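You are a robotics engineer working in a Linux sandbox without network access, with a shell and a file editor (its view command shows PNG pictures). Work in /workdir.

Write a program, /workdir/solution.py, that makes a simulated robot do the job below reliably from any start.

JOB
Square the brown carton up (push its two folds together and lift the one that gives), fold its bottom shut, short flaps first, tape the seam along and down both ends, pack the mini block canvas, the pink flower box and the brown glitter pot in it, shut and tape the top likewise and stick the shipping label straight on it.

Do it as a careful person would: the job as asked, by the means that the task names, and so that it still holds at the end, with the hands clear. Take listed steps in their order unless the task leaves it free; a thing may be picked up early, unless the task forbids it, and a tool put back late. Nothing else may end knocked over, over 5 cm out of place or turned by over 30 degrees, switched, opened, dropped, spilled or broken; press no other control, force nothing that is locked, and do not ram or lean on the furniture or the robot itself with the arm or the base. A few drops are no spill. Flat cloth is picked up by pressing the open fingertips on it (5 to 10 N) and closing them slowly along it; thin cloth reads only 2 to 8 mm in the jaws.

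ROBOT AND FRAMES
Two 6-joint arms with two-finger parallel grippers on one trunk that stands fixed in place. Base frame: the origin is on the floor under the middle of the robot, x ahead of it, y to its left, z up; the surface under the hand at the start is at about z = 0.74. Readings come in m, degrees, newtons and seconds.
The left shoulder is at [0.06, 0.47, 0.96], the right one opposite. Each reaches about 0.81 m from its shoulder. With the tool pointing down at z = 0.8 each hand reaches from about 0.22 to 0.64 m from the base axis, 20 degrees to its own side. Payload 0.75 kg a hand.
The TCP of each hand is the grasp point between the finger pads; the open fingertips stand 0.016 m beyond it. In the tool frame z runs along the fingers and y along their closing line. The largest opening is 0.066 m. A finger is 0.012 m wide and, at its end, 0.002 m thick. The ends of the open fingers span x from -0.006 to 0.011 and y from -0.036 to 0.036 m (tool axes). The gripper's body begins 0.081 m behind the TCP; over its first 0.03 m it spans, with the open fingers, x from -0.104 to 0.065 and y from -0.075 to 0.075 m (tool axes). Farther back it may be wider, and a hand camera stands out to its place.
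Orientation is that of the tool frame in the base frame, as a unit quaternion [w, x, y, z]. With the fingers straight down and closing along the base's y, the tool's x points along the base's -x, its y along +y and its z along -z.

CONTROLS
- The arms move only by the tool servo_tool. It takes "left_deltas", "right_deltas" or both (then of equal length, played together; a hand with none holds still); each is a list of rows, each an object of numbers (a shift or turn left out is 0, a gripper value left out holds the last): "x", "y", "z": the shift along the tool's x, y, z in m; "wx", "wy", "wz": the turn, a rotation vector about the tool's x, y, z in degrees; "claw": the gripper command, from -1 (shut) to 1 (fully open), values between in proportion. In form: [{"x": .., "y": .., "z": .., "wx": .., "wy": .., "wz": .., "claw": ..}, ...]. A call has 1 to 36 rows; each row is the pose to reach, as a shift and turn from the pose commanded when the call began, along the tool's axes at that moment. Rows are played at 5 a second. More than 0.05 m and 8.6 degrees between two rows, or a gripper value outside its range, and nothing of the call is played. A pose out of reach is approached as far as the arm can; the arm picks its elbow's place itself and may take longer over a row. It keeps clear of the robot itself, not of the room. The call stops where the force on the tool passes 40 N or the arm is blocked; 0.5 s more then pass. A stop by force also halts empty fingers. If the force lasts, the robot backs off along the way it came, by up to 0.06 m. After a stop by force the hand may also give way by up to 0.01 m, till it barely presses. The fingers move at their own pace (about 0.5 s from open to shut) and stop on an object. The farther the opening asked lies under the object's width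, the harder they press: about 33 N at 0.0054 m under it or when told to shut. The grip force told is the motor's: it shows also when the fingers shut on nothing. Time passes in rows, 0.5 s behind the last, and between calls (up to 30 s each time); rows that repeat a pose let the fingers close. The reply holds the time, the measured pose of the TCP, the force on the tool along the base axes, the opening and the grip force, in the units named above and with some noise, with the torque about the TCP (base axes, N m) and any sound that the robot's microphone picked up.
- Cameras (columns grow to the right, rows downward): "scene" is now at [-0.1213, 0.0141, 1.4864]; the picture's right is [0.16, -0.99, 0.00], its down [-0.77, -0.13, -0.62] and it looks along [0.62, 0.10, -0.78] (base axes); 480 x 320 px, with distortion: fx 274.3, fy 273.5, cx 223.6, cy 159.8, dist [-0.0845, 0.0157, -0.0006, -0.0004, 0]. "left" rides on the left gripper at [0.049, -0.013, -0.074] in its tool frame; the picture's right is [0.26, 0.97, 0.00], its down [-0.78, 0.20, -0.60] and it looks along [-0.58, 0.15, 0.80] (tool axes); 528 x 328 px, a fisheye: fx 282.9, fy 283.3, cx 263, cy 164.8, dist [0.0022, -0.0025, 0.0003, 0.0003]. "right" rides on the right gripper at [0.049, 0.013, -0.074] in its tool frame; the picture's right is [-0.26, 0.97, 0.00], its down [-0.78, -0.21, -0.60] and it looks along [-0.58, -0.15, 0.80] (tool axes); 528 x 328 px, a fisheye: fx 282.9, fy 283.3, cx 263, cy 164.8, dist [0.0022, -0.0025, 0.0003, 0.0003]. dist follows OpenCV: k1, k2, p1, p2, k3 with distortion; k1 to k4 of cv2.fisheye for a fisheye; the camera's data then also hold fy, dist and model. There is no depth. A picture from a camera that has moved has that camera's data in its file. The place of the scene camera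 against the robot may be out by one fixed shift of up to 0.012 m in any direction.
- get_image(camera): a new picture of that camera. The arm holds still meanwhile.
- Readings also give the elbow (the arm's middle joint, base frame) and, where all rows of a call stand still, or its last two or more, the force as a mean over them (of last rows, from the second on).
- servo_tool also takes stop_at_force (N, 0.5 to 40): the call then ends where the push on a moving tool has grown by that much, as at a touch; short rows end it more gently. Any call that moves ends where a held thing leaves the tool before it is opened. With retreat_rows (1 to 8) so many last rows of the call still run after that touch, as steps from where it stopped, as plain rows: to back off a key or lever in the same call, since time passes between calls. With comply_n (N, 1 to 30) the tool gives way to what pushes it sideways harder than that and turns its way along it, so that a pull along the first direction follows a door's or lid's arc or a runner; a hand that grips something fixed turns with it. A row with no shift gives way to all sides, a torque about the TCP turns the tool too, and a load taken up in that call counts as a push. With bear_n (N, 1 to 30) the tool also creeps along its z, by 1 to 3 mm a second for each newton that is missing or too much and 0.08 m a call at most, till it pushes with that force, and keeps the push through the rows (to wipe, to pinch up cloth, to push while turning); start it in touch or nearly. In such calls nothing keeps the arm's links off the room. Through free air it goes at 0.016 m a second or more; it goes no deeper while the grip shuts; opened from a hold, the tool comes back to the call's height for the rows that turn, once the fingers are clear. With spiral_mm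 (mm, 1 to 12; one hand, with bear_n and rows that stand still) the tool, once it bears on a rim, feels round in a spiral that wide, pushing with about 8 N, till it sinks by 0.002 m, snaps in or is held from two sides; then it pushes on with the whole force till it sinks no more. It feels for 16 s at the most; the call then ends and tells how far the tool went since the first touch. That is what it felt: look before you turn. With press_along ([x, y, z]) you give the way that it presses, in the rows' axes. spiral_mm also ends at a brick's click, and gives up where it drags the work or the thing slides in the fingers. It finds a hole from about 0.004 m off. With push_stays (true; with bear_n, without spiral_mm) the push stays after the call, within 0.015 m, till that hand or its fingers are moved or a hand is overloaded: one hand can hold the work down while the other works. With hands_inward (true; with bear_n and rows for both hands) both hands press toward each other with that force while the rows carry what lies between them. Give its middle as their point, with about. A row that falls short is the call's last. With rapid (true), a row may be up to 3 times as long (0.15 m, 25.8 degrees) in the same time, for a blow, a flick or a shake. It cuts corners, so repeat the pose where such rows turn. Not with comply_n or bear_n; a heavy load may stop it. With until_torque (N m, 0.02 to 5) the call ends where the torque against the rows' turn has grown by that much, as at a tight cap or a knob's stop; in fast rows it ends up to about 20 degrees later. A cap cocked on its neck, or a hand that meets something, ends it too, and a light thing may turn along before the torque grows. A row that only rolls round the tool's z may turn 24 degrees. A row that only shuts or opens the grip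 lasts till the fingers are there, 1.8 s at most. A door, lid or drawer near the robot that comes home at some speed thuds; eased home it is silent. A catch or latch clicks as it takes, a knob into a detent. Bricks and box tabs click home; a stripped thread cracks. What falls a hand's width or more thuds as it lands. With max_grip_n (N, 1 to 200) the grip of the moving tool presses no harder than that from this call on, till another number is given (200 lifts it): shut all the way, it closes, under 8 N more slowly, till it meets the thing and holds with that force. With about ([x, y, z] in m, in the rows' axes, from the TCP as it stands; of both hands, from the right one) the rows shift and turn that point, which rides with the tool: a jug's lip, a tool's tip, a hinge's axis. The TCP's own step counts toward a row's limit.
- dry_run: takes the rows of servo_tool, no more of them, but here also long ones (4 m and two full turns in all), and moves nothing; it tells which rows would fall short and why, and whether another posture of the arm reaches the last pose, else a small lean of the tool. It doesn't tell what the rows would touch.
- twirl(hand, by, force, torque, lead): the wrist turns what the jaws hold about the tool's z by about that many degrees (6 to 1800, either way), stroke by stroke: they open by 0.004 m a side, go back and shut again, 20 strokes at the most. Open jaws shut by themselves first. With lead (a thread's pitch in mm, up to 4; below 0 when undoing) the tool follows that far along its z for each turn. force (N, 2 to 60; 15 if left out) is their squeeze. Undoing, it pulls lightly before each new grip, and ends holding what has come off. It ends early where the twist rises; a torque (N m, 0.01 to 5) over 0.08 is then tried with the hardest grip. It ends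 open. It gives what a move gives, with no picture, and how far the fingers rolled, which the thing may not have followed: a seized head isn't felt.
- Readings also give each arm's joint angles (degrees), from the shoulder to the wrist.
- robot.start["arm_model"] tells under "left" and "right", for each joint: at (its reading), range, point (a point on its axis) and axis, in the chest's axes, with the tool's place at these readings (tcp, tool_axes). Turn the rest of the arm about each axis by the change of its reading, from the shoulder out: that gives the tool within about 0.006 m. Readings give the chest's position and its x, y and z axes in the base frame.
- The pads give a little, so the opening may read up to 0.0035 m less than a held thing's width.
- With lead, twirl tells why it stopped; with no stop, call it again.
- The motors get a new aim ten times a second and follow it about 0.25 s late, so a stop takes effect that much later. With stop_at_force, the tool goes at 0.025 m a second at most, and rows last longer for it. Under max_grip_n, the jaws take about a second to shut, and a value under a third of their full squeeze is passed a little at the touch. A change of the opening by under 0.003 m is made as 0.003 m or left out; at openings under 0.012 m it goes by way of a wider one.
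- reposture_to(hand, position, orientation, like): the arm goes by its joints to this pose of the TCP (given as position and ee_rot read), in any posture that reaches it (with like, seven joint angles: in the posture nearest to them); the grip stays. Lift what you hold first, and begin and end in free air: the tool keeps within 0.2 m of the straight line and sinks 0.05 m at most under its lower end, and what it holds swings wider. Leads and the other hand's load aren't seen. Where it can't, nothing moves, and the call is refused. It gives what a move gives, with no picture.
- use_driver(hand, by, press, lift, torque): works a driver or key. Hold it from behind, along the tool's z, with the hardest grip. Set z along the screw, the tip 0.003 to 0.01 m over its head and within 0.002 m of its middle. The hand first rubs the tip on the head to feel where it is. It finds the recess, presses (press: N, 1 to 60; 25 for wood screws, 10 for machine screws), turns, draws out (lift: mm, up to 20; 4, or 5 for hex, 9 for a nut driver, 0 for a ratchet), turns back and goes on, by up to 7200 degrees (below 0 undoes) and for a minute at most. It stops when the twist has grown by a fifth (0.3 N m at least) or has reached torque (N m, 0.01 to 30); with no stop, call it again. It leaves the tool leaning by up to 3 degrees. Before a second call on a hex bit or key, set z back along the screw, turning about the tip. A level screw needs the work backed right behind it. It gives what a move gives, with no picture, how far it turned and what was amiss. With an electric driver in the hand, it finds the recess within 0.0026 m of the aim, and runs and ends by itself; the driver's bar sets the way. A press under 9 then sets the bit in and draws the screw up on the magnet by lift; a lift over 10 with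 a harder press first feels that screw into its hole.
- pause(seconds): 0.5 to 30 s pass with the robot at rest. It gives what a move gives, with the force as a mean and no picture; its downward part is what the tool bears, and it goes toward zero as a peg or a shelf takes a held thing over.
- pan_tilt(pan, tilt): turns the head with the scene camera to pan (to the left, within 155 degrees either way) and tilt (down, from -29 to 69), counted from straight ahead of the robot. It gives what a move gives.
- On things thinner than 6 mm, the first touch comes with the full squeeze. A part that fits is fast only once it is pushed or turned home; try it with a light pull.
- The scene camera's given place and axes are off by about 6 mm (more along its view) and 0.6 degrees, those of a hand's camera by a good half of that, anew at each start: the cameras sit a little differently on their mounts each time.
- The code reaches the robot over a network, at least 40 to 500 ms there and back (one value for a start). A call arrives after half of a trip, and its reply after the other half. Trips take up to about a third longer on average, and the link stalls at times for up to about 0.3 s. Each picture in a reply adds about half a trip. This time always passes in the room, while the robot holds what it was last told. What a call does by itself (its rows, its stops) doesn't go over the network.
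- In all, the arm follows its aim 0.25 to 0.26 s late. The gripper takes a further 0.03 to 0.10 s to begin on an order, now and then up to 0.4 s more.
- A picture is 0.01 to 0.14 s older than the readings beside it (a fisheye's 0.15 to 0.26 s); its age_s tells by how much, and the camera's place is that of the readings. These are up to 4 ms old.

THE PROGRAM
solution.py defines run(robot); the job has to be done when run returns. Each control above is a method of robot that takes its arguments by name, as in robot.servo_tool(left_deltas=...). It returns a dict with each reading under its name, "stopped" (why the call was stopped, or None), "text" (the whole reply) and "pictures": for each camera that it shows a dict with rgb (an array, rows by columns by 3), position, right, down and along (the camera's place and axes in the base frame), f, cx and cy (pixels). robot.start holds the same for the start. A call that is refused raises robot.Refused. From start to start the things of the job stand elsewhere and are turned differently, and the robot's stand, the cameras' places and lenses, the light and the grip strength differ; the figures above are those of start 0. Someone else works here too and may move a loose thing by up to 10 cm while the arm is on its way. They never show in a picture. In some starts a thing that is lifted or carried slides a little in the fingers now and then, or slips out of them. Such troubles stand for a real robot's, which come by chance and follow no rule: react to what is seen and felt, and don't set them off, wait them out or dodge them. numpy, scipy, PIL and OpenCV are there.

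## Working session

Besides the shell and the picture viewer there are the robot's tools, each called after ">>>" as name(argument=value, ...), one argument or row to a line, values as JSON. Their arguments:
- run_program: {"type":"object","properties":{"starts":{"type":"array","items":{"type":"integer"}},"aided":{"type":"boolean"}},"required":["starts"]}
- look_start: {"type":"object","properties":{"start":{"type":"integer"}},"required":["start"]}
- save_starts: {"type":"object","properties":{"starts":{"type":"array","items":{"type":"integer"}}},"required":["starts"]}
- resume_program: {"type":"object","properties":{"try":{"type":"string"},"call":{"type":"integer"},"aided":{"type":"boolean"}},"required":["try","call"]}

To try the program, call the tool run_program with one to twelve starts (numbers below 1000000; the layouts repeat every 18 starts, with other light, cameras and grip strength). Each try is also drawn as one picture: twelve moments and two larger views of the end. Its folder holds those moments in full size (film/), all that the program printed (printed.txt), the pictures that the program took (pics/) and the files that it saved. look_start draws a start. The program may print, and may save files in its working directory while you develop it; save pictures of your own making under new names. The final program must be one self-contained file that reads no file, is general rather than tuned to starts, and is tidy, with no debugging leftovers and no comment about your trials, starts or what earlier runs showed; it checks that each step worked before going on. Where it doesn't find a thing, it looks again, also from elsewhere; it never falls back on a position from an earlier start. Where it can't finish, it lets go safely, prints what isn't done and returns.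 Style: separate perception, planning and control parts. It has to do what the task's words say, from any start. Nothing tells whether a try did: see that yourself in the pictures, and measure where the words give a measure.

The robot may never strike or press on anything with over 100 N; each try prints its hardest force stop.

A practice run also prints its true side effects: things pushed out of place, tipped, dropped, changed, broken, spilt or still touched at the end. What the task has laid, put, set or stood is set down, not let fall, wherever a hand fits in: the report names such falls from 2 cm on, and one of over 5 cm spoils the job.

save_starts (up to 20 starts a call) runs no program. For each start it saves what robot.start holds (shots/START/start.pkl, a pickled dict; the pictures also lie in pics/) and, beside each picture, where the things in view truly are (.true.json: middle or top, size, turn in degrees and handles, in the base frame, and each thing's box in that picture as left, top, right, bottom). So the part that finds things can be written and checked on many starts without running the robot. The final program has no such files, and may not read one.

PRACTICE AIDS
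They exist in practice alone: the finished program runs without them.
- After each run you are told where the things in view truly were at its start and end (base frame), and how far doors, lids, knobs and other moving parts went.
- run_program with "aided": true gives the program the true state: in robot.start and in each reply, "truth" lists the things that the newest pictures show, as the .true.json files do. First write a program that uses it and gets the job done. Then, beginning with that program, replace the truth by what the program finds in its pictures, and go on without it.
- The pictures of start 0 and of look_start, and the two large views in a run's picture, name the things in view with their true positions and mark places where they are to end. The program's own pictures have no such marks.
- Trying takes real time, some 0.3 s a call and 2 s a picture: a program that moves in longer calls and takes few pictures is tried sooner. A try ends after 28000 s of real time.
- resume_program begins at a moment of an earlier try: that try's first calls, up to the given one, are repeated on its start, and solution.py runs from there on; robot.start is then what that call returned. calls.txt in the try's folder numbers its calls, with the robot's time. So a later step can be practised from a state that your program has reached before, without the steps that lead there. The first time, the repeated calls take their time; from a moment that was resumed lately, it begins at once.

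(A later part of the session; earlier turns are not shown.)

```bash
cd /workdir && cat src/ways.py
```

```text
# ======================================================================================
# Planning: the ways of the hands for each step
# ======================================================================================

OPEN_TIP, SHUT_TIP = (0.002, 0, 0.016), (0.002, 0, 0.014)


def dragging(thing, goal, lean, spots):
    """Hands press on the flat or lying carton, at spots along it, and slide it over the table; flat, if goal is."""
    high, top = (np.vstack(place.solids())[:, 2].max() for place in (thing, goal))

    def pose(hand, place, z, force=0.0):
        start, p, end = (at_height(at.p + heading(at.yaw) * spots[hand], z) for at in (thing, place, goal))
        return tip_at(p, tool(place.yaw - 115 - 35 * SIDE[hand], lean), OPEN_TIP, OPEN, force * (0.3 * unit(end - start) - Z))

    def hands(*stops, **pace):
        return leg(**{hand: [pose(hand, *stop) for stop in stops] for hand in spots}, **pace)

    return [hands((thing, high + 0.06)), hands((thing, top + 0.005), (thing, top - 0.004, 5), step=0.012),
            hands((goal, top - 0.004, 5), step=0.01, hold=1), hands((goal, top + 0.01), (goal, top + 0.1), step=0.02)]


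FOLD_GAPS, SQUEEZE = {"left": 0.005, "right": 0.014}, 19.0


def at_fold(hand, fold, yaw, inward, z, lean, wider=0.0):
    """The hand's front fingertip that far from the left fold and at that height; its rear one is lower."""
    side, gap = SIDE[hand], FOLD_GAPS[hand] + wider
    R = rot(Z, yaw - 90) @ rot(X, -side * lean) @ tool(0)
    return tip_at(at_height(fold - heading(yaw) * inward, TABLE + z), R, (0.002, -side * (gap / 2 + 0.002), 0.014), gap)


def squaring(flat, spot, goal, lifts=(0.0, 0.0), gape=0.0):
    """The hands squeeze the folds of the flat carton, at spot along them, and raise the right one, which may gape.

    Meanwhile they bring the middle of the left fold to goal and turn the carton to face the robot.
    The right hand goes on far beyond square, so that the tube stays square. On the way back it rolls over,
    which levers its fingertip out of the card's edge.
    """
    first, last = flat.fold + heading(flat.yaw + 90) * spot, goal - X * spot

    def hands(angle, force=0.0, off=0.0, rise=0.0, lean=30):
        t, span = ramp(angle, 30, 80), vec(LENGTH + WIDTH * cos(angle), WIDTH * sin(angle))
        fold, yaw = first + (last - first) * t, flat.yaw + (90 - flat.yaw) * t
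        push = unit(span) * force * np.interp(angle, (8, 15, 30, 50), (1, 0.65, 0.35, 0.2))
        low = np.interp(angle, (12, 20, 30), (0.0035, 0.010, 0.019))
        high = max(0.0078 + gape, BOARD + span[1] - 0.005 * ramp(angle, 30, 80))
        left = at_fold("left", fold, yaw, 0.001 - off, low + rise + lifts[0], np.interp(angle, (50, 90), (30, 52)))
        right = at_fold("right", fold, yaw, span[0] - 0.001 + off, high + rise + lifts[1], lean, 2 * gape)
        along = heading(yaw) * push[0] * ramp(angle, 110, 80)
        return left._replace(push=-along), right._replace(push=along - Z * push[1])

    def raising(angles, step):
        return leg(*map(list, zip(*(hands(angle, SQUEEZE) for angle in angles))), step=step, hold=2)

    return [leg(*hands(0, 0, 0.013, 0.055)), leg(*hands(0, 0, 0.01, 0.001), step=0.012, hold=2), leg(*hands(0), step=0.003),
            raising((0, 0, 4, 8, 12), 0.006), raising((20, 25, 30), 0.012), raising(range(35, 96, 5), 0.012),
            leg(left=[hands(95, 0, 0.04, 0.02)[0], at_fold("left", last, 90, -0.13, 0.2, 40)]),
            leg(right=[hands(angle, SQUEEZE)[1] for angle in range(100, 137, 4)], step=0.012, hold=3),
            leg(right=[hands(angle, lean=np.interp(angle, (92, 120), (-25, 30)))[1] for angle in range(132, 91, -4)], step=0.012),
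            leg(right=[hands(92, 0, 0.006, 0.012, -25)[1], hands(92, 0, 0.015, 0.06, -25)[1]], step=0.01)]


def unhooking(pose, yaw):
    """From where squaring has ended early, the right hand lowers the fold, levers its fingertip out and lifts off."""
    tip, R = pose.p + pose.R @ SHUT_TIP, at_fold("right", ZERO, yaw, 0, 0, -25).R
    if tip[2] < TABLE + 0.11:
        tip = at_height(tip, TABLE + 0.035)
    return [leg(right=[tip_at(tip + Z * z - heading(yaw) * off, R, SHUT_TIP) for off, z in ((0, 0), (0.006, 0.012), (0.015, 0.06))],
                step=0.01)]


NEXT_UP = {"back": "bottom", "bottom": "front", "front": "top"}
# How far beyond and above its middle the carton is held when it is set down with that side up.
GRIPS = {"bottom": (0.035, 0), "front": (0, 0.033), "top": (0.03, 0.04)}


def hugging(carton, goal, left_pitch=6, right_pitch=13):
    """The hands take the carton by its end walls, lift it, and set it down as goal, which may be a quarter turn on.

    At the end their fingers lie side by side, pitched down.
    """
    roll, grip = (0, (0, 0.038)) if goal.up == carton.up else (90, GRIPS[goal.up])
    pitches, turn = {"left": left_pitch, "right": right_pitch}, wrap(goal.yaw - carton.yaw)
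    outline = np.vstack(carton.solids()) - carton.p

    def pose(hand, t, lift, off, force=0.0):
        R = rot(Z, turn * t) @ rot(carton.along, roll * t)
        along = R @ carton.along
        centre = at_height(carton.p + (goal.p - carton.p) * t, TABLE + lift - (outline @ R[2]).min())
        back = rot(along, -roll * (1 - t))
        out, down, pitch = along * SIDE[hand], back @ -Z, pitches[hand]
        z, x = down * sin(pitch) - out * cos(pitch), down * cos(pitch) + out * sin(pitch)
        p = centre + back @ (np.cross(along, Z) * grip[0] + Z * grip[1]) + out * (END + off)
        return tip_at(p, np.column_stack([x, np.cross(z, x), z]), OPEN_TIP, OPEN, -out * force)

    held = (-0.004, 7)
    return [both(lambda hand: pose(hand, 0, 0.03, 0.04)), both(lambda hand: pose(hand, 0, 0, 0.02), hold=1),
            both(lambda hand: [pose(hand, 0, 0, 0), pose(hand, 0, 0, *held)], step=0.006, hold=2),
            both(lambda hand: pose(hand, 0, 0.02, *held), step=0.01),
            both(lambda hand: [pose(hand, t, 0.02, *held) for t in np.linspace(0, 1, 10)], step=0.02, turn=5, hold=1),
            both(lambda hand: pose(hand, 1, 0, *held), step=0.006, hold=2),
            both(lambda hand: [pose(hand, 1, 0, 0), pose(hand, 1, 0, 0.02)], step=0.008),
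            both(lambda hand: pose(hand, 1, 0.02, 0.035))]


def righting(carton):
    return hugging(carton, Carton.resting(carton.p - X * 0.03, 97, "top", 90, carton.flaps))


def at_tails(carton, hand, far, high):
    """The hand's camera looks at the end wall on its side."""
    side = SIDE[hand]
    return [leg(**{hand: looking(hand, carton.at(side * (END + far), 0, LID + high), carton.at(side * END, 0, LID - 0.02))})]


def over_opening(carton):
    """The right hand's camera looks down into the open carton."""
    return [leg(right=looking("right", carton.at(-0.07, 0, LEGS + 0.15), carton.at(0.01, 0, -LID)))]


def on_flap(out, hinge, angle, radius, off):
    """A point outside a flap that is folded in by angle, and the flap's outward normal."""
    normal = out * cos(angle) + Z * sin(angle)
    return hinge + (Z * cos(angle) - out * sin(angle)) * radius + normal * off, normal


def pushing_flap(out, hinge, angle, radius, lean, off=0.002, force=0.0):
    """Open fingers side by side on a flap. They do not slide on it as long as they are about square to it."""
    p, normal = on_flap(out, hinge, angle, radius, off)
    tip = np.interp(angle + lean - 90, (-25, 25), (-0.003, 0.0065)), 0, 0.016
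    return tip_at(p, tool(bearing(-out), lean), tip, OPEN, -normal * force)


def flap_force(angle):
    return np.interp(angle, (0, 15, 60, 90), (0, 4.7, 4.7, 6))


def counter_force(angle):
    """What the other hand has to bear of the push on a flap."""
    return flap_force(angle) * max(0.0, cos(angle) - 0.2 * sin(angle))


def folding_short(carton, hand):
    """A hand pushes in the short flap on its side; the other hand holds against it, near the hinge of the other one.

    The carton would shear or tip if the fingers slid, so both hands begin square to the card.
    """
    out, angles = carton.along * SIDE[hand], range(0, 96, 5)
    standing = carton.flaps[carton.upper, "short"][HANDS.index(OTHER[hand])] < 15

    def pushing(angle, off=0.002, force=0.0):
        lean = np.interp(angle, (8, 45), (81, 45))
        radius = np.interp(angle, (58, 82), (0.064, 0.042))
        return pushing_flap(out, carton.at(SIDE[hand] * (END - BOARD / 2), 0, SHORT_HINGE), angle, radius, lean, off, force)

    def holding(off, force=0.0):
        hinge = carton.at(-SIDE[hand] * END, 0, SHORT_HINGE)
        return pushing_flap(-out, hinge, 0, 0.028 if standing else -0.012, 81, off, force)

    def hands(pushes, holds, **pace):
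        return leg(**{hand: pushes, OTHER[hand]: holds}, **pace)

    return [hands(pushing(0, 0.03), holding(0.03)), hands(pushing(0), holding(0), step=0.01, hold=1),
            hands([pushing(a, force=flap_force(a)) for a in angles], [holding(0, counter_force(a)) for a in angles], step=0.01, hold=2),
            leg(**{hand: [pushing(a) for a in range(95, 39, -11)]}, step=0.015),
            hands(shifted(pushing(40), (out + Z) * 0.06), holding(0.035))]


def pinching(carton, side, gap, z):
    s = END - BOARD / 2 + np.interp(gap, (0.04, OPEN), (0.004, 0.013)) - gap / 2
    return tip_at(carton.at(side * s, 0.01, SHORT_HINGE + z), tool(carton.yaw - 90, 8), (0.002, 0, 0.015), gap)


def creasing(carton, side):
    """The right hand pinches a short flap against its wall, after which it stays below the long flaps."""
    def pose(gap, z):
        return pinching(carton, side, gap, z)

    return [leg(right=pose(OPEN, 0.12)), leg(right=pose(OPEN, 0.03)), leg(right=pose(OPEN, -0.03), step=0.01, hold=1),
            leg(right=[pose(gap, -0.03) for gap in np.linspace(0.06, 0.02, 7)]), leg(right=pose(0.011, -0.03), hold=12),
            leg(right=[pose(gap, -0.025) for gap in np.linspace(0.016, OPEN, 6)] + [pose(OPEN, 0.03), pose(OPEN, 0.12)], step=0.02)]


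def folding_long(carton):
    """The right hand pushes the near long flap in and holds it down; then the left hand pushes in the far one.

    Before that the left hand holds against the right one, low on the far flap.
    """
    away, angles = np.cross(carton.along, Z), range(0, 91, 5)

    def near(angle, off=0.002, force=0.0):
        return pushing_flap(-away, carton.at(0.04, BOARD / 2 - FLANK, LONG_HINGE), angle, 0.064, np.clip(86 - angle, 10, 76), off, force)

    def far(angle, radius=0.062, off=0.003, force=0.0):
        p, normal = on_flap(away, carton.at(0.055, FLANK - BOARD / 2, LONG_HINGE), angle, radius, off)
        return tip_at(p, tool(max(carton.yaw + 150, 262), np.interp(angle, (0, 90), (72, 60))), SHUT_TIP, 0.0, -normal * force)

    return [leg(shifted(far(0, off=0.035), carton.along * 0.08 + Z * 0.02), shifted(near(0, 0.02), Z * 0.05)),
            leg(far(0, 0.038, 0.025), near(0, 0.015)), leg(far(0, 0.038), near(0), step=0.008, hold=1),
            leg([far(0, 0.038, force=counter_force(a)) for a in angles], [near(a, force=flap_force(a)) for a in angles], step=0.008),
            leg([far(0, 0.038, 0.012), far(0, off=0.012)], [near(90, force=7)] * 2, step=0.012),
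            leg(left=[far(a, force=np.interp(a, (0, 15, 45, 70), (0, 8.5, 7, 5.7))) for a in angles[:-1]], step=0.008, hold=2),
            leg([far(a) for a in range(80, 29, -10)], [near(a) for a in range(80, 29, -10)], step=0.012),
            leg(shifted(far(30), away * 0.02 + carton.along * 0.05 + Z * 0.08),
                shifted(near(30), -away * 0.02 - carton.along * 0.05 + Z * 0.08))]


def folding(carton):
    return folding_short(carton, "left") + folding_short(carton, "right")


def holding_shut(carton, z, force=0.0):
    """The left hand's open fingers astride the seam, so far from the left end that the gun does not tip the carton."""
    return tip_at(carton.at(0.048, 0, LID + z), tool(min(carton.yaw + 180, 277), 52), (0.0065, 0, 0.016), OPEN, -Z * force)


def holding_corner(carton, z, force=0.0):
    """The left hand's shut fingers on the far left corner, where the gun can pass them."""
    return tip_at(carton.at(0.065, 0.062, LID + z), tool(carton.yaw + 145, 60), (0.0065, 0, 0.014), 0.0, -Z * force)


def pressing_shut(carton):
    return [leg(left=holding_shut(carton, 0.1)), leg(left=holding_shut(carton, 0.055)),
            leg(left=[holding_shut(carton, 0.02, 5), holding_shut(carton, 0, 13)], step=0.008, hold=2)]


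def grasp_of(item, turn, lean, tilt=0.0):
    """The fingers astride an item, leaning along it."""
    yaw = item.yaw + turn
    return Pose(item.p + Z * max(0.0265, item.size[2] - 0.004), rot(heading(yaw), tilt) @ tool(yaw, lean), OPEN)


def before(grasp, back=0.1):
    """Where the hand's camera has a clear view of what the hand is about to take."""
    return shifted(grasp, grasp.R @ vec(0.025, 0, -back))


def picking(hand, item, *how):
    grasp = grasp_of(item, *how)
    return [leg(**{hand: before(grasp)}), leg(**{hand: shifted(grasp, Z * 0.035)}, hold=1), leg(**{hand: grasp}, step=0.01, hold=1)]


def carrying(hand, item, goal, *how):
    """From the grasp of an item to where it stands as goal."""
    start, end = (grasp_of(place, *how)._replace(gap=None) for place in (item, goal))
    return [leg(**{hand: shifted(start, Z * 0.048)}, step=0.015), leg(**{hand: shifted(end, Z * 0.048)}),
            leg(**{hand: [shifted(end, Z * 0.012), end]}, step=0.012, hold=2)]


STOWING_LEAN = 12
# Each item's tilt across the carton, which sets it beside the middle with the hand in the middle; and the height of its bed.
BEDS = {"mini block canvas": (24, 0.012), "pink flower box": (-14, 0.012), "brown glitter pot": (-14, 0.044)}


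def stowing(carton, item, aside=0.0):
    """The right hand lowers an item between the standing flaps.

    The hand's rail only just fits between them, so the hand sways to bring first its lower end in and then the other one.
    """
    tilt, bed = BEDS[item.name]
    R, across = rot(carton.along, tilt) @ tool(carton.yaw, STOWING_LEAN), np.cross(carton.along, Z)
    rest = bed + (grasp_of(item, 0, 0).p - item.p)[2] * cos(tilt) + item.size[1] / 2 * sin(abs(tilt)) - LID
    first, second = (LEGS + 0.006 - 0.075 * (cos(tilt) + end * sin(abs(tilt))) for end in (-1, 1))

    def pose(z, sway=0.0):
        return Pose(carton.at(-0.004, 0.0875 * R[:, 2] @ across + sway * np.sign(tilt) + aside, z), R)

    return [leg(right=pose(LEGS + 0.06, 0.004), hold=2),
            leg(right=[pose(LEGS + 0.025, 0.004), pose(first + 0.012, -0.007), pose(first - 0.01, -0.007),
                       pose(second + 0.012, 0.009), pose(second - 0.01, 0.009)], step=0.007),
            leg(right=pose(rest + 0.012), step=0.01), leg(right=pose(rest), step=0.005, hold=2)]


def holding_gun(held, gun):
    """The pose of the hand that has the gun so in its fingers, for the gun to be in that place."""
    R = gun.R @ held.R.T
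    return Pose(gun.p - R @ held.p, R)


def taking_gun(gun):
    grasp = holding_gun(Gun.held(), gun)._replace(gap=0.053)
    return [leg(right=before(grasp, 0.12)._replace(gap=OPEN)), leg(right=shifted(grasp, Z * 0.045), hold=1),
            leg(right=grasp, step=0.012, hold=2)]


def rolling(carton, held, s, z, tilt, along=0.0, up=0.0, n=0.0):
    """The gun's roller at s along the seam, n across it and z above the lid, its handle raised by tilt, pushing along and up."""
    R = np.column_stack([-carton.along, np.cross(carton.along, np.cross(Z, carton.along)), np.cross(Z, carton.along)]) @ rot(Z, -tilt)
    pose = holding_gun(held, Gun(carton.at(s, n, LID + z) - R @ Gun.ROLLER, R))
    return pose._replace(push=carton.along * along + Z * up)


ROLLED = END + 0.012  # where the roller is when it touches an end wall
TAPE_WAY = {  # arguments for rolling
    "hover": [(-0.15, 0.06, 70), (-0.085, 0.035, 70)],
    "come": [(-0.16, 0.03, 74), (-0.15, -0.053, 76)],
    "touch": [(-ROLLED, -0.054, 76), (-ROLLED, -0.054, 76, 6), (-ROLLED, -0.053, 76, 6)],
    "climb": [(-ROLLED, z, 76, 6, 1.5) for z in (-0.042, -0.03, -0.018)],
    "mount": [(-ROLLED, -0.005, 74, 5, 3), (-ROLLED, 0.022, 72, 0, 3), (-0.108, 0.022, 68, 1), (-0.106, 0.012, 68, 1, -7),
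              (-0.062, 0.012, 68, 2, -7)],
    "cross": [(0.02, 0.012, 60, 2, -7), (0.085, 0.012, 50, 2, -6)],
    "round": [(0.108, 0.012, 45, 2, -5), (0.112, 0.013, 45, 2, -1), (0.138, 0.01, 40, 1)],
    "cut": [(ROLLED, z, tilt, -7, 0, 0.004) for z, tilt in ((-0.052, 36), (-0.05, 44), (-0.048, 50), (-0.044, 56))],
    "leave": [(0.155, -0.04, 45), (0.17, 0.04, 70), (0.05, 0.1, 70), (-0.12, 0.06, 65)]}


def descent(tilt):
    """The way down the left end. The lower the gun's handle is, the harder the jaws can press its roller on."""
    return [(0.14, -0.016, tilt + 4), (ROLLED, -0.018, tilt, 0, 0, 0.002),
            *((ROLLED, z, tilt, -5, 0, 0.003) for z in (-0.018, -0.018, -0.021, -0.029, -0.037, -0.045, -0.052))]


def taping(carton, held, tilt=22):
    ways = list(TAPE_WAY.values())
    return [leg(right=[rolling(carton, held, *place) for place in way]) for way in ways[:-2] + [descent(tilt)] + ways[-2:]]


def sealing(carton):
    """What the hands have to reach while the seam is taped."""
    return [leg(left=[holding_shut(carton, 0), holding_corner(carton, 0)])] + taping(carton, Gun.held(0.005))


def laying_down(gun, slide, droop, turn):
    """The gun is set down; if its nose has sunk, that touches first and the table raises it."""
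    pose = holding_gun(Gun.held(slide, 0, turn), gun)
    rise = 0.2 * sin(max(0.0, droop))
    return [leg(right=shifted(pose, Z * (rise + 0.05))), leg(right=shifted(pose, Z * (rise + 0.015)), step=0.015),
            leg(right=pose, step=0.006, hold=2)]


LABEL_BITE = 0.018


def taking_label(label, skew):
    """The left hand's fingers go above and below the free end of the label, at skew to it, and then draw it off its feeder."""
    def pose(inward, z=0.0, gap=None):
        return tip_at(label.at((inward - Label.HALF[0], 0, z)), tool(label.yaw + skew, 74, 90), SHUT_TIP, gap)

    return [leg(left=pose(-0.05, 0.05, 0.025)), leg(left=pose(-0.02), hold=1), leg(left=pose(LABEL_BITE), step=0.008, hold=2),
            leg(left=[pose(0, 0.005), pose(-0.03, 0.01), pose(-0.09, 0.02), pose(-0.1, 0.1)], step=0.008)]


def label_on(carton):
    """The label in its place, lengthwise on the near long flap."""
    return Label(carton.at(0, -0.03, LID), carton.yaw)


def labelling(label, skew=0):
    """The left hand lays the label down, far end first; the right hand holds it while the left one lets go, and presses it on."""
    def laying(s, z, lean, gap=None):
        return tip_at(label.at((s, 0, z)), tool(label.yaw + 180 + skew, lean, 90), SHUT_TIP, gap)

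    def holding(s, z, force=0.0):
        return tip_at(label.at((s, 0, z + 0.004)), tool(label.yaw - 30, 26, -30), OPEN_TIP, 0.04, -Z * force)

    def dabbing(s, z, force=0.0):
        return tip_at(label.at((s, 0, z)), tool(label.yaw, 5), OPEN_TIP, 0.04, -Z * force)

    return [leg(laying(0.05, 0.11, 70), holding(-0.1, 0.1)),
            leg(left=[laying(0.033, 0.07, 70), laying(0.033, 0.055, 70), laying(0.038, 0.04, 70), laying(0.042, 0.025, 68),
                      laying(0.044, 0.012, 65)], step=0.008, hold=1),
            leg(right=holding(-0.045, 0.05)), leg(right=[holding(-0.04, 0.004), holding(-0.04, -0.001, 9)], step=0.008, hold=2),
            leg(left=[laying(0.044, 0.012, 65, 0.012)] * 3 + [laying(0.075, 0.012, 65), laying(0.12, 0.06, 65)], step=0.008),
            leg(laying(0.2, 0.12, 65), holding(-0.04, 0.03)),
            *(leg(right=[dabbing(s, 0.014), dabbing(s, 0.004), *[dabbing(s, -0.001, 6)] * 3, dabbing(s, 0.014)], step=0.008)
              for s in np.linspace(-0.048, 0.048, 6)),
            leg(right=dabbing(0.048, 0.1))]


# ======================================================================================
# Planning: where the work is done
# ======================================================================================

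CARTON, GUN, LABEL, LEAFLET = "brown carton", "tape gun", "shipping label", "leaflet"
ITEMS = tuple(Item.SIZES)
SQUARING_GOAL, LYING_SPOT = vec(0.40, -0.06, TABLE), vec(0.41, -0.18, TABLE)
# Places for the carton (x, y and yaw), and the plans that the hands have to reach there.
Site = namedtuple("Site", "places plans")
FOLDING = Site(list(itertools.product((0.385, 0.4), (-0.185, -0.17), (98, 95, 101))), [folding])
TAPING = Site(list(itertools.product((0.382,), (-0.205, -0.192, -0.218), (113, 110, 116))), [folding_long, sealing])
LYING = Site(list(itertools.product((0.42, 0.405), (-0.185, -0.17, -0.155), (94, 90, 98))), [righting])
PACKING = Site(FOLDING.places, [lambda carton, name=name: stowing(carton, Item(ZERO, 0, name)) for name in ITEMS[:2]])
LABELLING = Site(TAPING.places + FOLDING.places, [lambda carton: labelling(label_on(carton))])
OUT_OF_THE_WAY = [(apart((x, y), (0.36, 0.14)), vec(x, y, TABLE), yaw) for x in (0.34, 0.38, 0.42, 0.46)
                  for y in np.arange(0.12, 0.34, 0.04) for yaw in (-20, -60)]
RELAY_ROOM = [Block.spanning((0.28, -0.04, TABLE), (0.40, 0.07, 1.0))]
WORK_ROOM = [Block.spanning((0.25, -0.32, TABLE), (0.55, -0.015, 1.0)),
             Block.spanning((-0.14, -0.10, 0), (0.17, 0.10, 0.2)).placed(vec(0.39, -0.18, TABLE), rot(Z, 112))]


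def nearness(blocks, others):
    points = np.vstack([block.points(0.02) for block in blocks])
    return min(other.distance(points).min() for other in others)


def moved(old, new):
    """By how much a thing's place has changed, with a degree counted as a millimetre."""
    return max(apart(old.p, new.p), abs(wrap(new.yaw - old.yaw)) / 1000)


def leeway(item, swept, hand):
    """How far an item stays off the blocks that the carton sweeps and the points that a hand passes."""
    return min(item.blocks()[0].distance(hand).min(), nearness(item.blocks(), swept + WORK_ROOM))


def clearing(planner, flat, items):
    """Where to slide the flat carton before it is squared up; and the room needed for both, as arguments for leeway."""
    def cost_of(goal):
        return 0.2 * (goal is not flat) + moved(flat, goal) + max(0.0, abs(goal.yaw - 90) - 10) / 15

    fixed = planner.blocks(ignore=("table", CARTON) + ITEMS)
    best, top = None, -np.inf
    goals = [Flat(vec(x, y, TABLE), yaw) for x in (0.39, 0.41, 0.43) for y in np.arange(-0.23, -0.1, 0.02) for yaw in (86, 95)]
    for goal in sorted([flat] + goals, key=cost_of):
        cost, by = cost_of(goal), vec(*(goal.p - flat.p)[:2], goal.yaw - flat.yaw)
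        if 1 - cost <= top + 0.05:
            break
        swept = [flat.nudged(by * t).blocks()[0] for t in (0.25, 0.5, 0.75, 1)] if by.any() else []
        if swept and any(nearness(swept, [block]) < min(0.012, nearness(flat.blocks(), [block]) - 0.001) for block in fixed):
            continue
        for spot in (0, 0.03, -0.03):
            plan = squaring(goal, spot, SQUARING_GOAL)
            value = planner.worth(plan, ("table", CARTON) + ITEMS, top + cost) - cost - abs(spot)
            if value > top:
                line = planner.track("left", joined(plan)["left"]).joints[::2]
                room = swept, np.vstack([planner.body("left", q, FOLD_GAPS["left"])[0] for q in line])
                value -= 0.3 * sum(leeway(item, *room) < 0.008 for item in items)
                if value > top:
                    best, top = (goal, room), value
    return best


def suitability(planner, carton, site):
    return min(planner.worth(make(carton), (CARTON,)) for make in site.plans)


def best_hug(planner, carton, up, site):
    """How best to set the carton down at a site, with that side up: the worth, and the arguments for hugging."""
    goals = [Carton.resting(vec(x, y, 0), yaw, up, 90, carton.flaps) for x, y, yaw in site.places]
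    costs = [k / 50 - min(0.6, suitability(planner, goal, site)) for k, goal in enumerate(goals)]
    options = [(cost - min(costs) + (left + right - 16) / 25, goal, left, right)
               for cost, goal in zip(costs, goals) for left in (6, 14)[:1 + (up == carton.up)] for right in (10, 13, 16)]
    return planner.best(options, lambda *how: hugging(carton, *how), (CARTON,))


def grasp_options(item, turns=(0, 180)):
    turns = np.arange(0, 360, 30) if item.round else turns
    return [(lean / 150 + abs(tilt) / 25, turn, lean, tilt) for turn in turns for lean in (10, 22, 35) for tilt in (0, 8, -8)]


def moving(planner, hand, item, places):
    """How best to move an item to one of the places (cost, point, yaw): its worth, the item there and the grasp."""
    def plan(goal, *how):
        return picking(hand, item, *how) + carrying(hand, item, goal, *how)

    others = planner.blocks(ignore=("table", "platform", item.name))
    grasps = [(cost + 1 - planner.worth(picking(hand, item, *how), (item.name,)), *how) for cost, *how in grasp_options(item)]
    options = []
    for cost, turn, lean, tilt in sorted(grasps)[:4]:
        for extra, p, yaw in places:
            goal = item._replace(p=p, yaw=yaw - turn)
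            room = nearness(goal.blocks(), others)
            if room > 0.01:
                options.append((cost + extra + max(0.0, 0.03 - room) * 20, goal, turn, lean, tilt))
    if not options:
        raise Trouble(f"there is no room to put the {item.name}")
    return planner.best(options, plan, (item.name,))


def relays(planner, item):
    """Places where the left hand can leave an item for the right one: their cost, point and yaw."""
    places = [(vec(x, y, TABLE), yaw) for x in (0.335, 0.31, 0.36) for y in (0.015, 0.03, 0.0) for yaw in (15, 0)]
    worth = [planner.worth(picking("right", item._replace(p=p, yaw=yaw), 0, STOWING_LEAN), ITEMS) for p, yaw in places]
    return [(1 - value + k / 100, p, yaw) for k, (value, (p, yaw)) in enumerate(zip(worth, places)) if value > 0]
```

```bash
cd /workdir && cat src/sight.py
```

```text
# ======================================================================================
# Perception
# ======================================================================================

def ramp(values, low, high):
    return np.clip((values - low) / (high - low), 0, 1)


def sample(image, uv, outside=None):
    border = dict(borderMode=cv2.BORDER_REPLICATE) if outside is None else dict(borderValue=outside)
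    return cv2.remap(image, uv[..., 0].astype(np.float32), uv[..., 1].astype(np.float32), cv2.INTER_LINEAR, **border)


def level_grid(centre, half, cell):
    """Points of a level square; rows run along x and columns along y."""
    steps = np.arange(-round(half / cell), round(half / cell) + 1) * cell
    return centre + steps[:, None, None] * X + steps[None, :, None] * Y


def table_colour(views):
    """The colour that a camera gives to the grey table."""
    ground = level_grid(vec(0.48, -0.17, TABLE), 0.36, 0.005)[36:-36]
    logs = np.log(np.vstack([sample(v.rgb, v.project(ground), 0).reshape(-1, 3) for v in views]) + 1.0)
    logs = logs[(logs.min(1) > math.log(60)) & (logs.max(1) < math.log(235))]
    warmth = logs[:, 0] - logs[:, 2]
    counts, edges = np.histogram(warmth, 40, (-0.8, 1.2))
    counts = np.convolve(counts, [1, 2, 1], "same")
    peaks = [k for k in range(1, 39) if counts[k] >= max(counts[k - 1], counts[k + 1], 0.3 * counts.max())]
    return np.exp(np.median(logs[np.abs(warmth - edges[peaks[0]] - 0.025) < 0.1], axis=0))


class Shot:
    """A picture freed of its colour cast, and how far each pixel looks like one thing or another."""

    GREY = 140.0

    def __init__(self, view, table, arms=()):
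        """arms: points of the robot that may hide things, and how thick it is there."""
        self.view = view
        self.rgb = cv2.GaussianBlur(view.rgb.astype(np.float32), (0, 0), 0.6) * (self.GREY / table).astype(np.float32)
        logs = np.log(self.rgb + 6)
        self.light = logs.mean(2) - math.log(self.GREY + 6)
        self.warmth = logs[..., 0] - logs[..., 2]
        self.redness = logs[..., 0] - logs[..., 1]
        black = (self.rgb.max(2) < 78) & (np.abs(self.warmth) < 0.38) & (np.abs(self.redness) < 0.22)
        size = 9 if view.fisheye else 3
        black = cv2.morphologyEx(black.astype(np.uint8), cv2.MORPH_OPEN, np.ones((size, size), np.uint8))
        self.known = 1 - cv2.dilate(black, np.ones((3, 3), np.uint8)).astype(np.float32)
        self.behind_arms = np.zeros_like(black)
        for points, thick in arms:
            depths = (points - view.p) @ view.R[:, 2]
            for uv, radius in zip(view.project(points), view.f[0] * (thick + 0.02) / np.maximum(depths, 0.1)):
                cv2.circle(self.behind_arms, np.clip(uv, -1e4, 1e4).round().astype(int).tolist(), round(radius), 1, -1)

    def like(self, colour):
        """How far each pixel has a colour, from 0 to 1."""
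        light, warmth, redness = self.light, self.warmth, self.redness
        if colour == "card":
            return ramp(warmth, 0.25, 0.45) * ramp(redness, 0.6, 0.45)
        if colour == "teal":
            return np.maximum(ramp(warmth, -0.08, -0.22) * ramp(redness, -0.05, -0.2), 0.5 * ramp(redness - 0.6 * warmth, 0.02, 0.08))
        if colour == "pink":
            pink = ramp(redness - 0.4 * warmth, 0.01, 0.05) * ramp(warmth, 0.55, 0.4) * ramp(warmth, -0.05, 0.03)
            return np.maximum(pink, ramp(light, 0.2, 0.35) * (1.0 if self.view.fisheye else 0.5))
        if colour == "orange":
            return ramp(redness - 0.35 * warmth, 0.04, 0.1) * ramp(warmth, 0.45, 0.65) * ramp(redness, 0.7, 0.55)
        if colour == "red":
            return ramp(redness - 0.5 * warmth, 0.1, 0.3) * ramp(redness, 0.3, 0.5)
        if colour == "board":
            return cv2.morphologyEx(ramp(light, 0.15, 0.3), cv2.MORPH_CLOSE, np.ones((21, 21), np.uint8))
        return ramp(light, -0.5, 0.3) if self.view.fisheye else ramp(light, 0.1, 0.35)

    def masked(self, colour):
        """The same shot with nothing taken as seen round the arms, except for a colour; and the carton's shadow as seen."""
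        shot = copy.copy(self)
        if colour == "card" and self.behind_arms.any():
            shot.known = np.maximum(self.known, 1 - cv2.dilate(self.behind_arms, np.ones((15, 15), np.uint8)))
        shot.known = shot.known * np.maximum(1 - self.behind_arms, self.like(colour) > 0.5)
        return shot

    def unmasked(self):
        """The same shot with its black parts, mostly the robot's own, taken as seen."""
        shot = copy.copy(self)
        shot.known = np.ones_like(self.known)
        return shot


def hulls(view, solids):
    """For each convex solid the indices, among all their vertices, of its outline as the camera sees it."""
    c = (np.vstack(solids) - view.p) @ view.R
    flat = (c[:, :2] / np.maximum(c[:, 2:], 0.01)).astype(np.float32)
    starts = np.cumsum([0] + [len(solid) for solid in solids])
    return [a + cv2.convexHull(flat[a:b], returnPoints=False)[:, 0] for a, b in zip(starts, starts[1:])], flat


def outline(view, solids):
    """Samples of the joint outline of convex solids, as weights of their vertices; and the same a little farther on."""
    rings, flat = hulls(view, solids)
    first, second = np.concatenate(rings), np.concatenate([np.roll(ring, -1) for ring in rings])
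    uv = view.project(np.vstack(solids))
    counts = np.clip(np.round(np.linalg.norm(uv[second] - uv[first], axis=1) / (8 if view.fisheye else 3)), 0, 60).astype(int)
    counts[(counts == 0) & (np.arange(len(counts)) % 2 == 0)] = 1
    edge = np.repeat(np.arange(len(counts)), counts)
    t = np.concatenate([(np.arange(n) + 0.5) / n for n in counts if n])
    mix = np.eye(len(flat))[first[edge]] * (1 - t[:, None]) + np.eye(len(flat))[second[edge]] * t[:, None]
    step = (np.eye(len(flat))[second[edge]] - np.eye(len(flat))[first[edge]]) * 0.01
    c = (mix @ np.vstack(solids) - view.p) @ view.R
    beyond = c[:, :2] / np.maximum(c[:, 2:], 0.01) + unit(flat[second] - flat[first])[edge][:, ::-1] * (1, -1) * 3 / view.f[0]
    free = c[:, 2] > 0.03
    for ring in rings:
        side, to = flat[np.roll(ring, -1)] - flat[ring], beyond[:, None] - flat[ring]
        free &= (side[:, 0] * to[..., 1] - side[:, 1] * to[..., 0]).min(1) < 0
    return mix[free], (mix + step)[free]


def profiles(view, points, ahead, reach):
    """Pixels of points on an edge, the edge's outward normals, and offsets along these with their pixels."""
    uv = view.project(points)
    normal = unit(view.project(ahead) - uv)[:, ::-1] * (1, -1)
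    offsets = np.arange(-reach - 3, reach + 3.01, 0.5)
    return uv, normal, offsets, uv[:, None] + normal[:, None] * offsets[:, None]


def peak_of(scores, offsets):
    """Where each row of scores is highest, between its samples."""
    k = np.clip(scores.argmax(1), 1, scores.shape[1] - 2)
    a, b, c = (scores[np.arange(len(k)), k + d] for d in (-1, 0, 1))
    return offsets[k] + np.clip((c - a) / (4 * np.maximum(2 * b - a - c, 1e-6)), -0.5, 0.5)


def along_edge(image, grid, normal):
    tangent = normal[:, None, ::-1] * (-1, 1)
    return sum(sample(image, grid + tangent * k) for k in (-1.5, 0, 1.5)) / 3


def watch_outline(shot, likeness, model, place=None):
    """An observer of the outline of the solids model(x), as seen from the view place(x)."""
    place = place or (lambda x: shot.view)

    def observe(x, reach):
        view, solids = place(x), model(x)
        mix, ahead = outline(view, solids)
        if not len(mix):
            return lambda x: np.zeros(0)
        uv, normal, offsets, grid = profiles(view, mix @ np.vstack(solids), ahead @ np.vstack(solids), reach)
        box = np.ones((1, 6), np.float32) / 6
        like = cv2.filter2D(along_edge(likeness, grid, normal), -1, box, anchor=(0, 0))
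        clear = cv2.erode(sample(shot.known, grid, 0), np.ones((1, 11), np.uint8))[:, 6:-6] > 0.5
        score = (like[:, :-12] - like[:, 7:-5]) * clear * (1 - 0.4 * (offsets[6:-6] / reach) ** 2)
        rough = offsets[6:-6][score.argmax(1)]
        colours = along_edge(shot.rgb, grid, normal)
        change = np.linalg.norm(colours[:, 2:] - colours[:, :-2], axis=2)
        found = peak_of(change * ramp(np.abs(offsets[1:-1] - rough[:, None]), 3.0, 1.5), offsets[1:-1])
        ok = score.max(1) > 0.3
        target, normal, mix = (uv + normal * found[:, None])[ok], normal[ok], mix[ok]
        return lambda x: ((place(x).project(mix @ np.vstack(model(x))) - target) * normal).sum(1)
    return observe


def watch_creases(shot, model, place):
    """An observer of the thin dark lines model(x) on card."""
    t = np.linspace(0.05, 0.95, 18)[:, None, None]

    def points(x, more=0.0):
        lines = model(x)
        return (lines[:, 0] + (lines[:, 1] - lines[:, 0]) * (t + more)).reshape(-1, 3)

    def observe(x, reach):
        uv, normal, offsets, grid = profiles(place(x), points(x), points(x, 0.01), reach + 1)
        light, card = along_edge(shot.light, grid, normal), sample(shot.like("card") * shot.known, grid, 0)
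        even = (np.minimum(card[:, 16:], card[:, :-16]) > 0.8) & (np.abs(light[:, 16:] - light[:, :-16]) < 0.12)
        score = ((light[:, 16:] + light[:, :-16]) / 2 - light[:, 8:-8]) * even
        ok = (score.max(1) > 0.03) & (reach < 20)
        target = uv + normal * peak_of(score, offsets[8:-8])[:, None]
        return lambda x: ((place(x).project(points(x)) - target) * normal).sum(1)[ok]
    return observe


def adjust(observers, spread, reaches):
    """The parameters, about zero with this spread, that suit the observers best; and the errors left, in pixels."""
    spread = np.asarray(spread, float)
    x = np.zeros(len(spread))
    for reach in reaches:
        measures = [observe(x, reach) for observe in observers]

        def errors(x):
            return np.concatenate([measure(x) for measure in measures])

        r = errors(x)
        J = np.column_stack([(errors(x + dx) - r) / 1e-3 for dx in np.diag(spread) * 1e-3])
        step, scale = np.zeros(len(x)), max(0.6, reach / 5)
        for _ in range(8):
            w = 1 / (scale ** 2 + (r + J @ step) ** 2) / 8
            step = -np.linalg.solve(J.T @ (J * w[:, None]) + np.eye(len(x)), J.T @ (w * r) + x / spread)
        x = x + step * spread
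    return x, np.abs(errors(x))


def search(shot, thing, span, turns, ring=0.016):
    """The thing, shifted by up to span and turned by one of turns, where it fits best; and how well, at most 1."""
    view, best = shot.view, (thing, -1.0)
    centre = np.vstack(thing.solids()).mean(0)
    cell = 0.004 if span > 0.05 or thing.colour == "card" else 0.002

    def cast(solid):
        return view.p + (solid - view.p) * ((centre[2] - view.p[2]) / np.minimum(solid[:, 2:] - view.p[2], -0.02))

    shadows = [[cast(solid) - centre for solid in thing.nudged((0, 0, turn)).solids()] for turn in turns]
    n = math.ceil((min(0.6, max(np.abs(solid).max() for solids in shadows for solid in solids)) + ring) / cell)
    m = round(span / cell)
    signed = sample((2 * shot.like(thing.colour) - 1) * shot.known, view.project(level_grid(centre, (n + m) * cell, cell)), 0)
    kernel = cv2.getStructuringElement(cv2.MORPH_ELLIPSE, (2 * round(ring / cell) + 1,) * 2)
    for turn, solids in zip(turns, shadows):
        mask = np.zeros((2 * n + 1, 2 * n + 1), np.uint8)
        for solid in solids:
            cv2.fillConvexPoly(mask, cv2.convexHull(np.round((solid[:, 1::-1] / cell + n) * 16).astype(np.int32)), 1, shift=4)
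        around = cv2.dilate(mask, kernel) - mask
        template = (0.6 * mask / mask.sum() - 0.4 * around / max(1, around.sum())).astype(np.float32)
        _, score, _, (j, i) = cv2.minMaxLoc(cv2.matchTemplate(signed.astype(np.float32), template, cv2.TM_CCORR))
        if score > best[1]:
            best = thing.nudged(((i - m) * cell, (j - m) * cell, turn)), score
    return best


def locate(shot, thing, span, turn):
    """The thing as a shot shows it, within span and turn of where it was thought to be; and how well it fits."""
    shot = shot.unmasked() if isinstance(thing, Label) else shot.masked(thing.colour)
    if isinstance(thing, Item) and thing.round:
        turn = 0
    expected = thing
    if span > 0.04:
        thing, _ = search(shot, thing, span, np.linspace(-turn, turn, 2 * math.ceil(turn / 8) + 1))
        span, turn = 0.02, min(turn, 8)
    thing, score = search(shot, thing, span, np.linspace(-turn, turn, 2 * math.ceil(turn / 3) + 1))
    if thing.colour == "card" and favours(shot, thing, expected) < 0.1:
        thing = expected
    observer = watch_outline(shot, shot.like(thing.colour), lambda x: thing.nudged(x).solids())
    spread = (0.01, 0.01, 4, 8) if isinstance(thing, Carton) and thing.up == "back" else (0.01, 0.01, 4)
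    x, _ = adjust([observer], spread, (8, 5, 3) if shot.view.fisheye else (4, 3, 2))
    return thing.nudged(x), score


def silhouette(view, solids):
    mask = np.zeros(view.rgb.shape[:2], np.int16)
    for solid in solids:
        cv2.fillConvexPoly(mask, cv2.convexHull(np.round(view.project(solid) * 16).astype(np.int32)), 1, shift=4)
    return mask


def favours(shot, thing, rival):
    """How far a shot shows a thing rather than its rival, from -1 to 1, judged by where the two differ."""
    weights = (silhouette(shot.view, thing.solids()) - silhouette(shot.view, rival.solids())) * shot.known
    return (weights * (2 * shot.like(thing.colour) - 1)).sum() / (np.abs(weights).sum() + 20)


def short_flap_angle(shot, carton, side):
    """How far an upper short flap is folded in, by where its edge stands out against the far long flap; 0 if nowhere."""
    angles, radii = np.arange(15, 130, 3.0), np.linspace(0.04, 0.072, 9)
    reach = np.array([Z * cos(angle) - carton.along * side * sin(angle) for angle in angles])
    corner = carton.at(side * (END - BOARD / 2), FLANK - 2 * BOARD, SHORT_HINGE)
    light = np.median(sample(shot.light, shot.view.project(corner + reach[:, None] * radii[:, None])), axis=1)
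    rise = np.exp(light[6:] - light.max()) - np.exp(light[:-6] - light.max())
    return angles[3:-3][rise.argmax()] if rise.max() > 0.08 else 0.0


def gun_slip(shot, hand, slip):
    """How the gun has slipped in a hand with this pose: arguments for Gun.held, which were slip before."""
    def gun(slip, shift=ZERO):
        return Gun.held(*slip).placed(hand.p + shift, hand.R)

    for rival in itertools.product(np.arange(0, 0.045, 0.008), (0, 10, 20, 30), [slip[2]]):
        if favours(shot, gun(rival), gun(slip)) > 0.35:
            slip = vec(*rival)
    observer = watch_outline(shot, shot.like("red"), lambda x: gun(slip + x[:3], x[3:]).solids())
    return slip + adjust([observer], (0.01, 1.5, 3, 0.002, 0.002, 0.002), (6, 4, 3, 2))[0][:3]


def sharpest_edge(shot, line, direction, offsets, sign):
    """At which of the offsets from a line of points the picture gets lighter (sign 1) or changes at all (0) most sharply."""
    colours = np.log(sample(shot.rgb, shot.view.project(line[:, None] + np.outer(offsets, direction)), 0) + 20)
    change = colours[:, 4:] - colours[:, :-4]
    change = change.mean(2) if sign else np.linalg.norm(change, axis=2) + 2 * np.abs(change[..., 0] - change[..., 2])
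    first = (change > np.minimum(0.25, 0.6 * change.max(1))[:, None]).argmax(1)
    near = np.abs(np.arange(change.shape[1]) - first[:, None] - 2) < 4
    return np.median(offsets[2:-2][(change * near).argmax(1)])


def roller_drift(shot, carton, gun):
    """How much farther from the robot than reckoned the gun's roller is, by the picture of the hand that holds it.

    Between the fingers that shows the near rim of the tape roll and the near edge of the lid or the end wall.
    """
    across, roller = np.cross(carton.along, Z), gun.at(Gun.ROLLER) - carton.p
    if roller[2] > LID:
        edge = [carton.at(min(roller @ carton.along, END - 0.02) + by, -FLANK, LID) for by in np.linspace(-0.015, 0.015, 9)]
    else:
        edge = [carton.at(END, -FLANK, np.clip(roller[2], 0, LID - 0.025) + by) for by in np.linspace(-0.015, 0.015, 9)]
    rim = gun.at(np.linspace((0.036, -0.036, 0.025), (0.036, -0.016, 0.025), 9))
    return (sharpest_edge(shot, np.array(edge), -across, np.arange(-0.03, 0.035, 0.001), 0),
            sharpest_edge(shot, rim, gun.R[:, 2], np.arange(-0.007, 0.02, 0.0006), 1))


def taped(shot, points, across):
    """For each of the points on the carton, whether it is more orange than the card on both sides of it."""
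    def warmth(offsets):
        return np.median(sample(shot.warmth, shot.view.project(points[:, None] + np.outer(offsets, across))), axis=1)

    side = np.linspace(0.042, 0.06, 5)
    return warmth(np.linspace(-0.012, 0.012, 7)) - (warmth(side) + warmth(-side)) / 2


def area_inside(shot, carton, colour):
    """How much of a level just above the open carton's floor shows a colour, in square metres."""
    cell = 0.002
    grid = np.array([[carton.at(s, n, 0.035 - LID) for n in np.arange(-0.075, 0.075, cell)] for s in np.arange(-0.1, 0.1, cell)])
    return sample(shot.like(colour) * shot.known, shot.view.project(grid), 0).sum() * cell ** 2


def watch_fingers(shots, place):
    """An observer of the open fingertips, which are the one thing that is dark in all of a hand's shots."""
    finger = np.array([(x, y, 0.016) for x in (0.0084, -0.0013) for y in (0.033, 0.035)]
                      + [(x, y, -0.012) for x, wide in ((0.0144, 0.0455), (-0.0112, 0.0475)) for y in (0.0356, wide)])
    view = copy.copy(shots[0].view)
    view.rgb = np.sort([shot.view.rgb for shot in shots], axis=0)[-2]
    shot = Shot(view, np.full(3, Shot.GREY)).unmasked()
    return watch_outline(shot, ramp(shot.light, -0.4, -0.8), lambda x: [finger, finger * (1, -1, 1)], place)


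def calibrate(flat, scene, shots):
    """Finds how the arms' joints and the cameras are off, from pictures of the flat carton.

    Returns the arms as they truly are, the error of the scene camera, and the share of the edges that fit.
    """
    def watch(shot, place):
        return [watch_outline(shot, shot.like("card"), lambda x: flat.nudged(x).solids(), place),
                watch_creases(shot, lambda x: flat.nudged(x).creases(), place)]

    def arm(hand, x):
        return Arm(hand, x[9:24] if hand == "left" else x[24:])

    def placing(method, hand):
        return lambda x: method(arm(hand, x))

    observers = watch(scene, lambda x: scene.view.moved(x[3:9]))
    spread = [0.02, 0.02, 2] + [0.008] * 3 + [0.012] * 3
    for hand in HANDS:
        observers += [watch_fingers(shots[hand], placing(shots[hand][0].view.in_hand, hand))] * 3
        for shot in shots[hand]:
            observers += watch(shot, placing(shot.view.on_arm, hand))
        spread += [1.5] * 3 + [4] * 3 + [0.003] * 6 + [0.006] * 3
    x, errors = adjust(observers, spread, (45, 36, 28, 20, 14, 9, 6, 4, 3, 3, 2))
    return {hand: arm(hand, x) for hand in HANDS}, x[3:9], np.mean(errors < 1)
```

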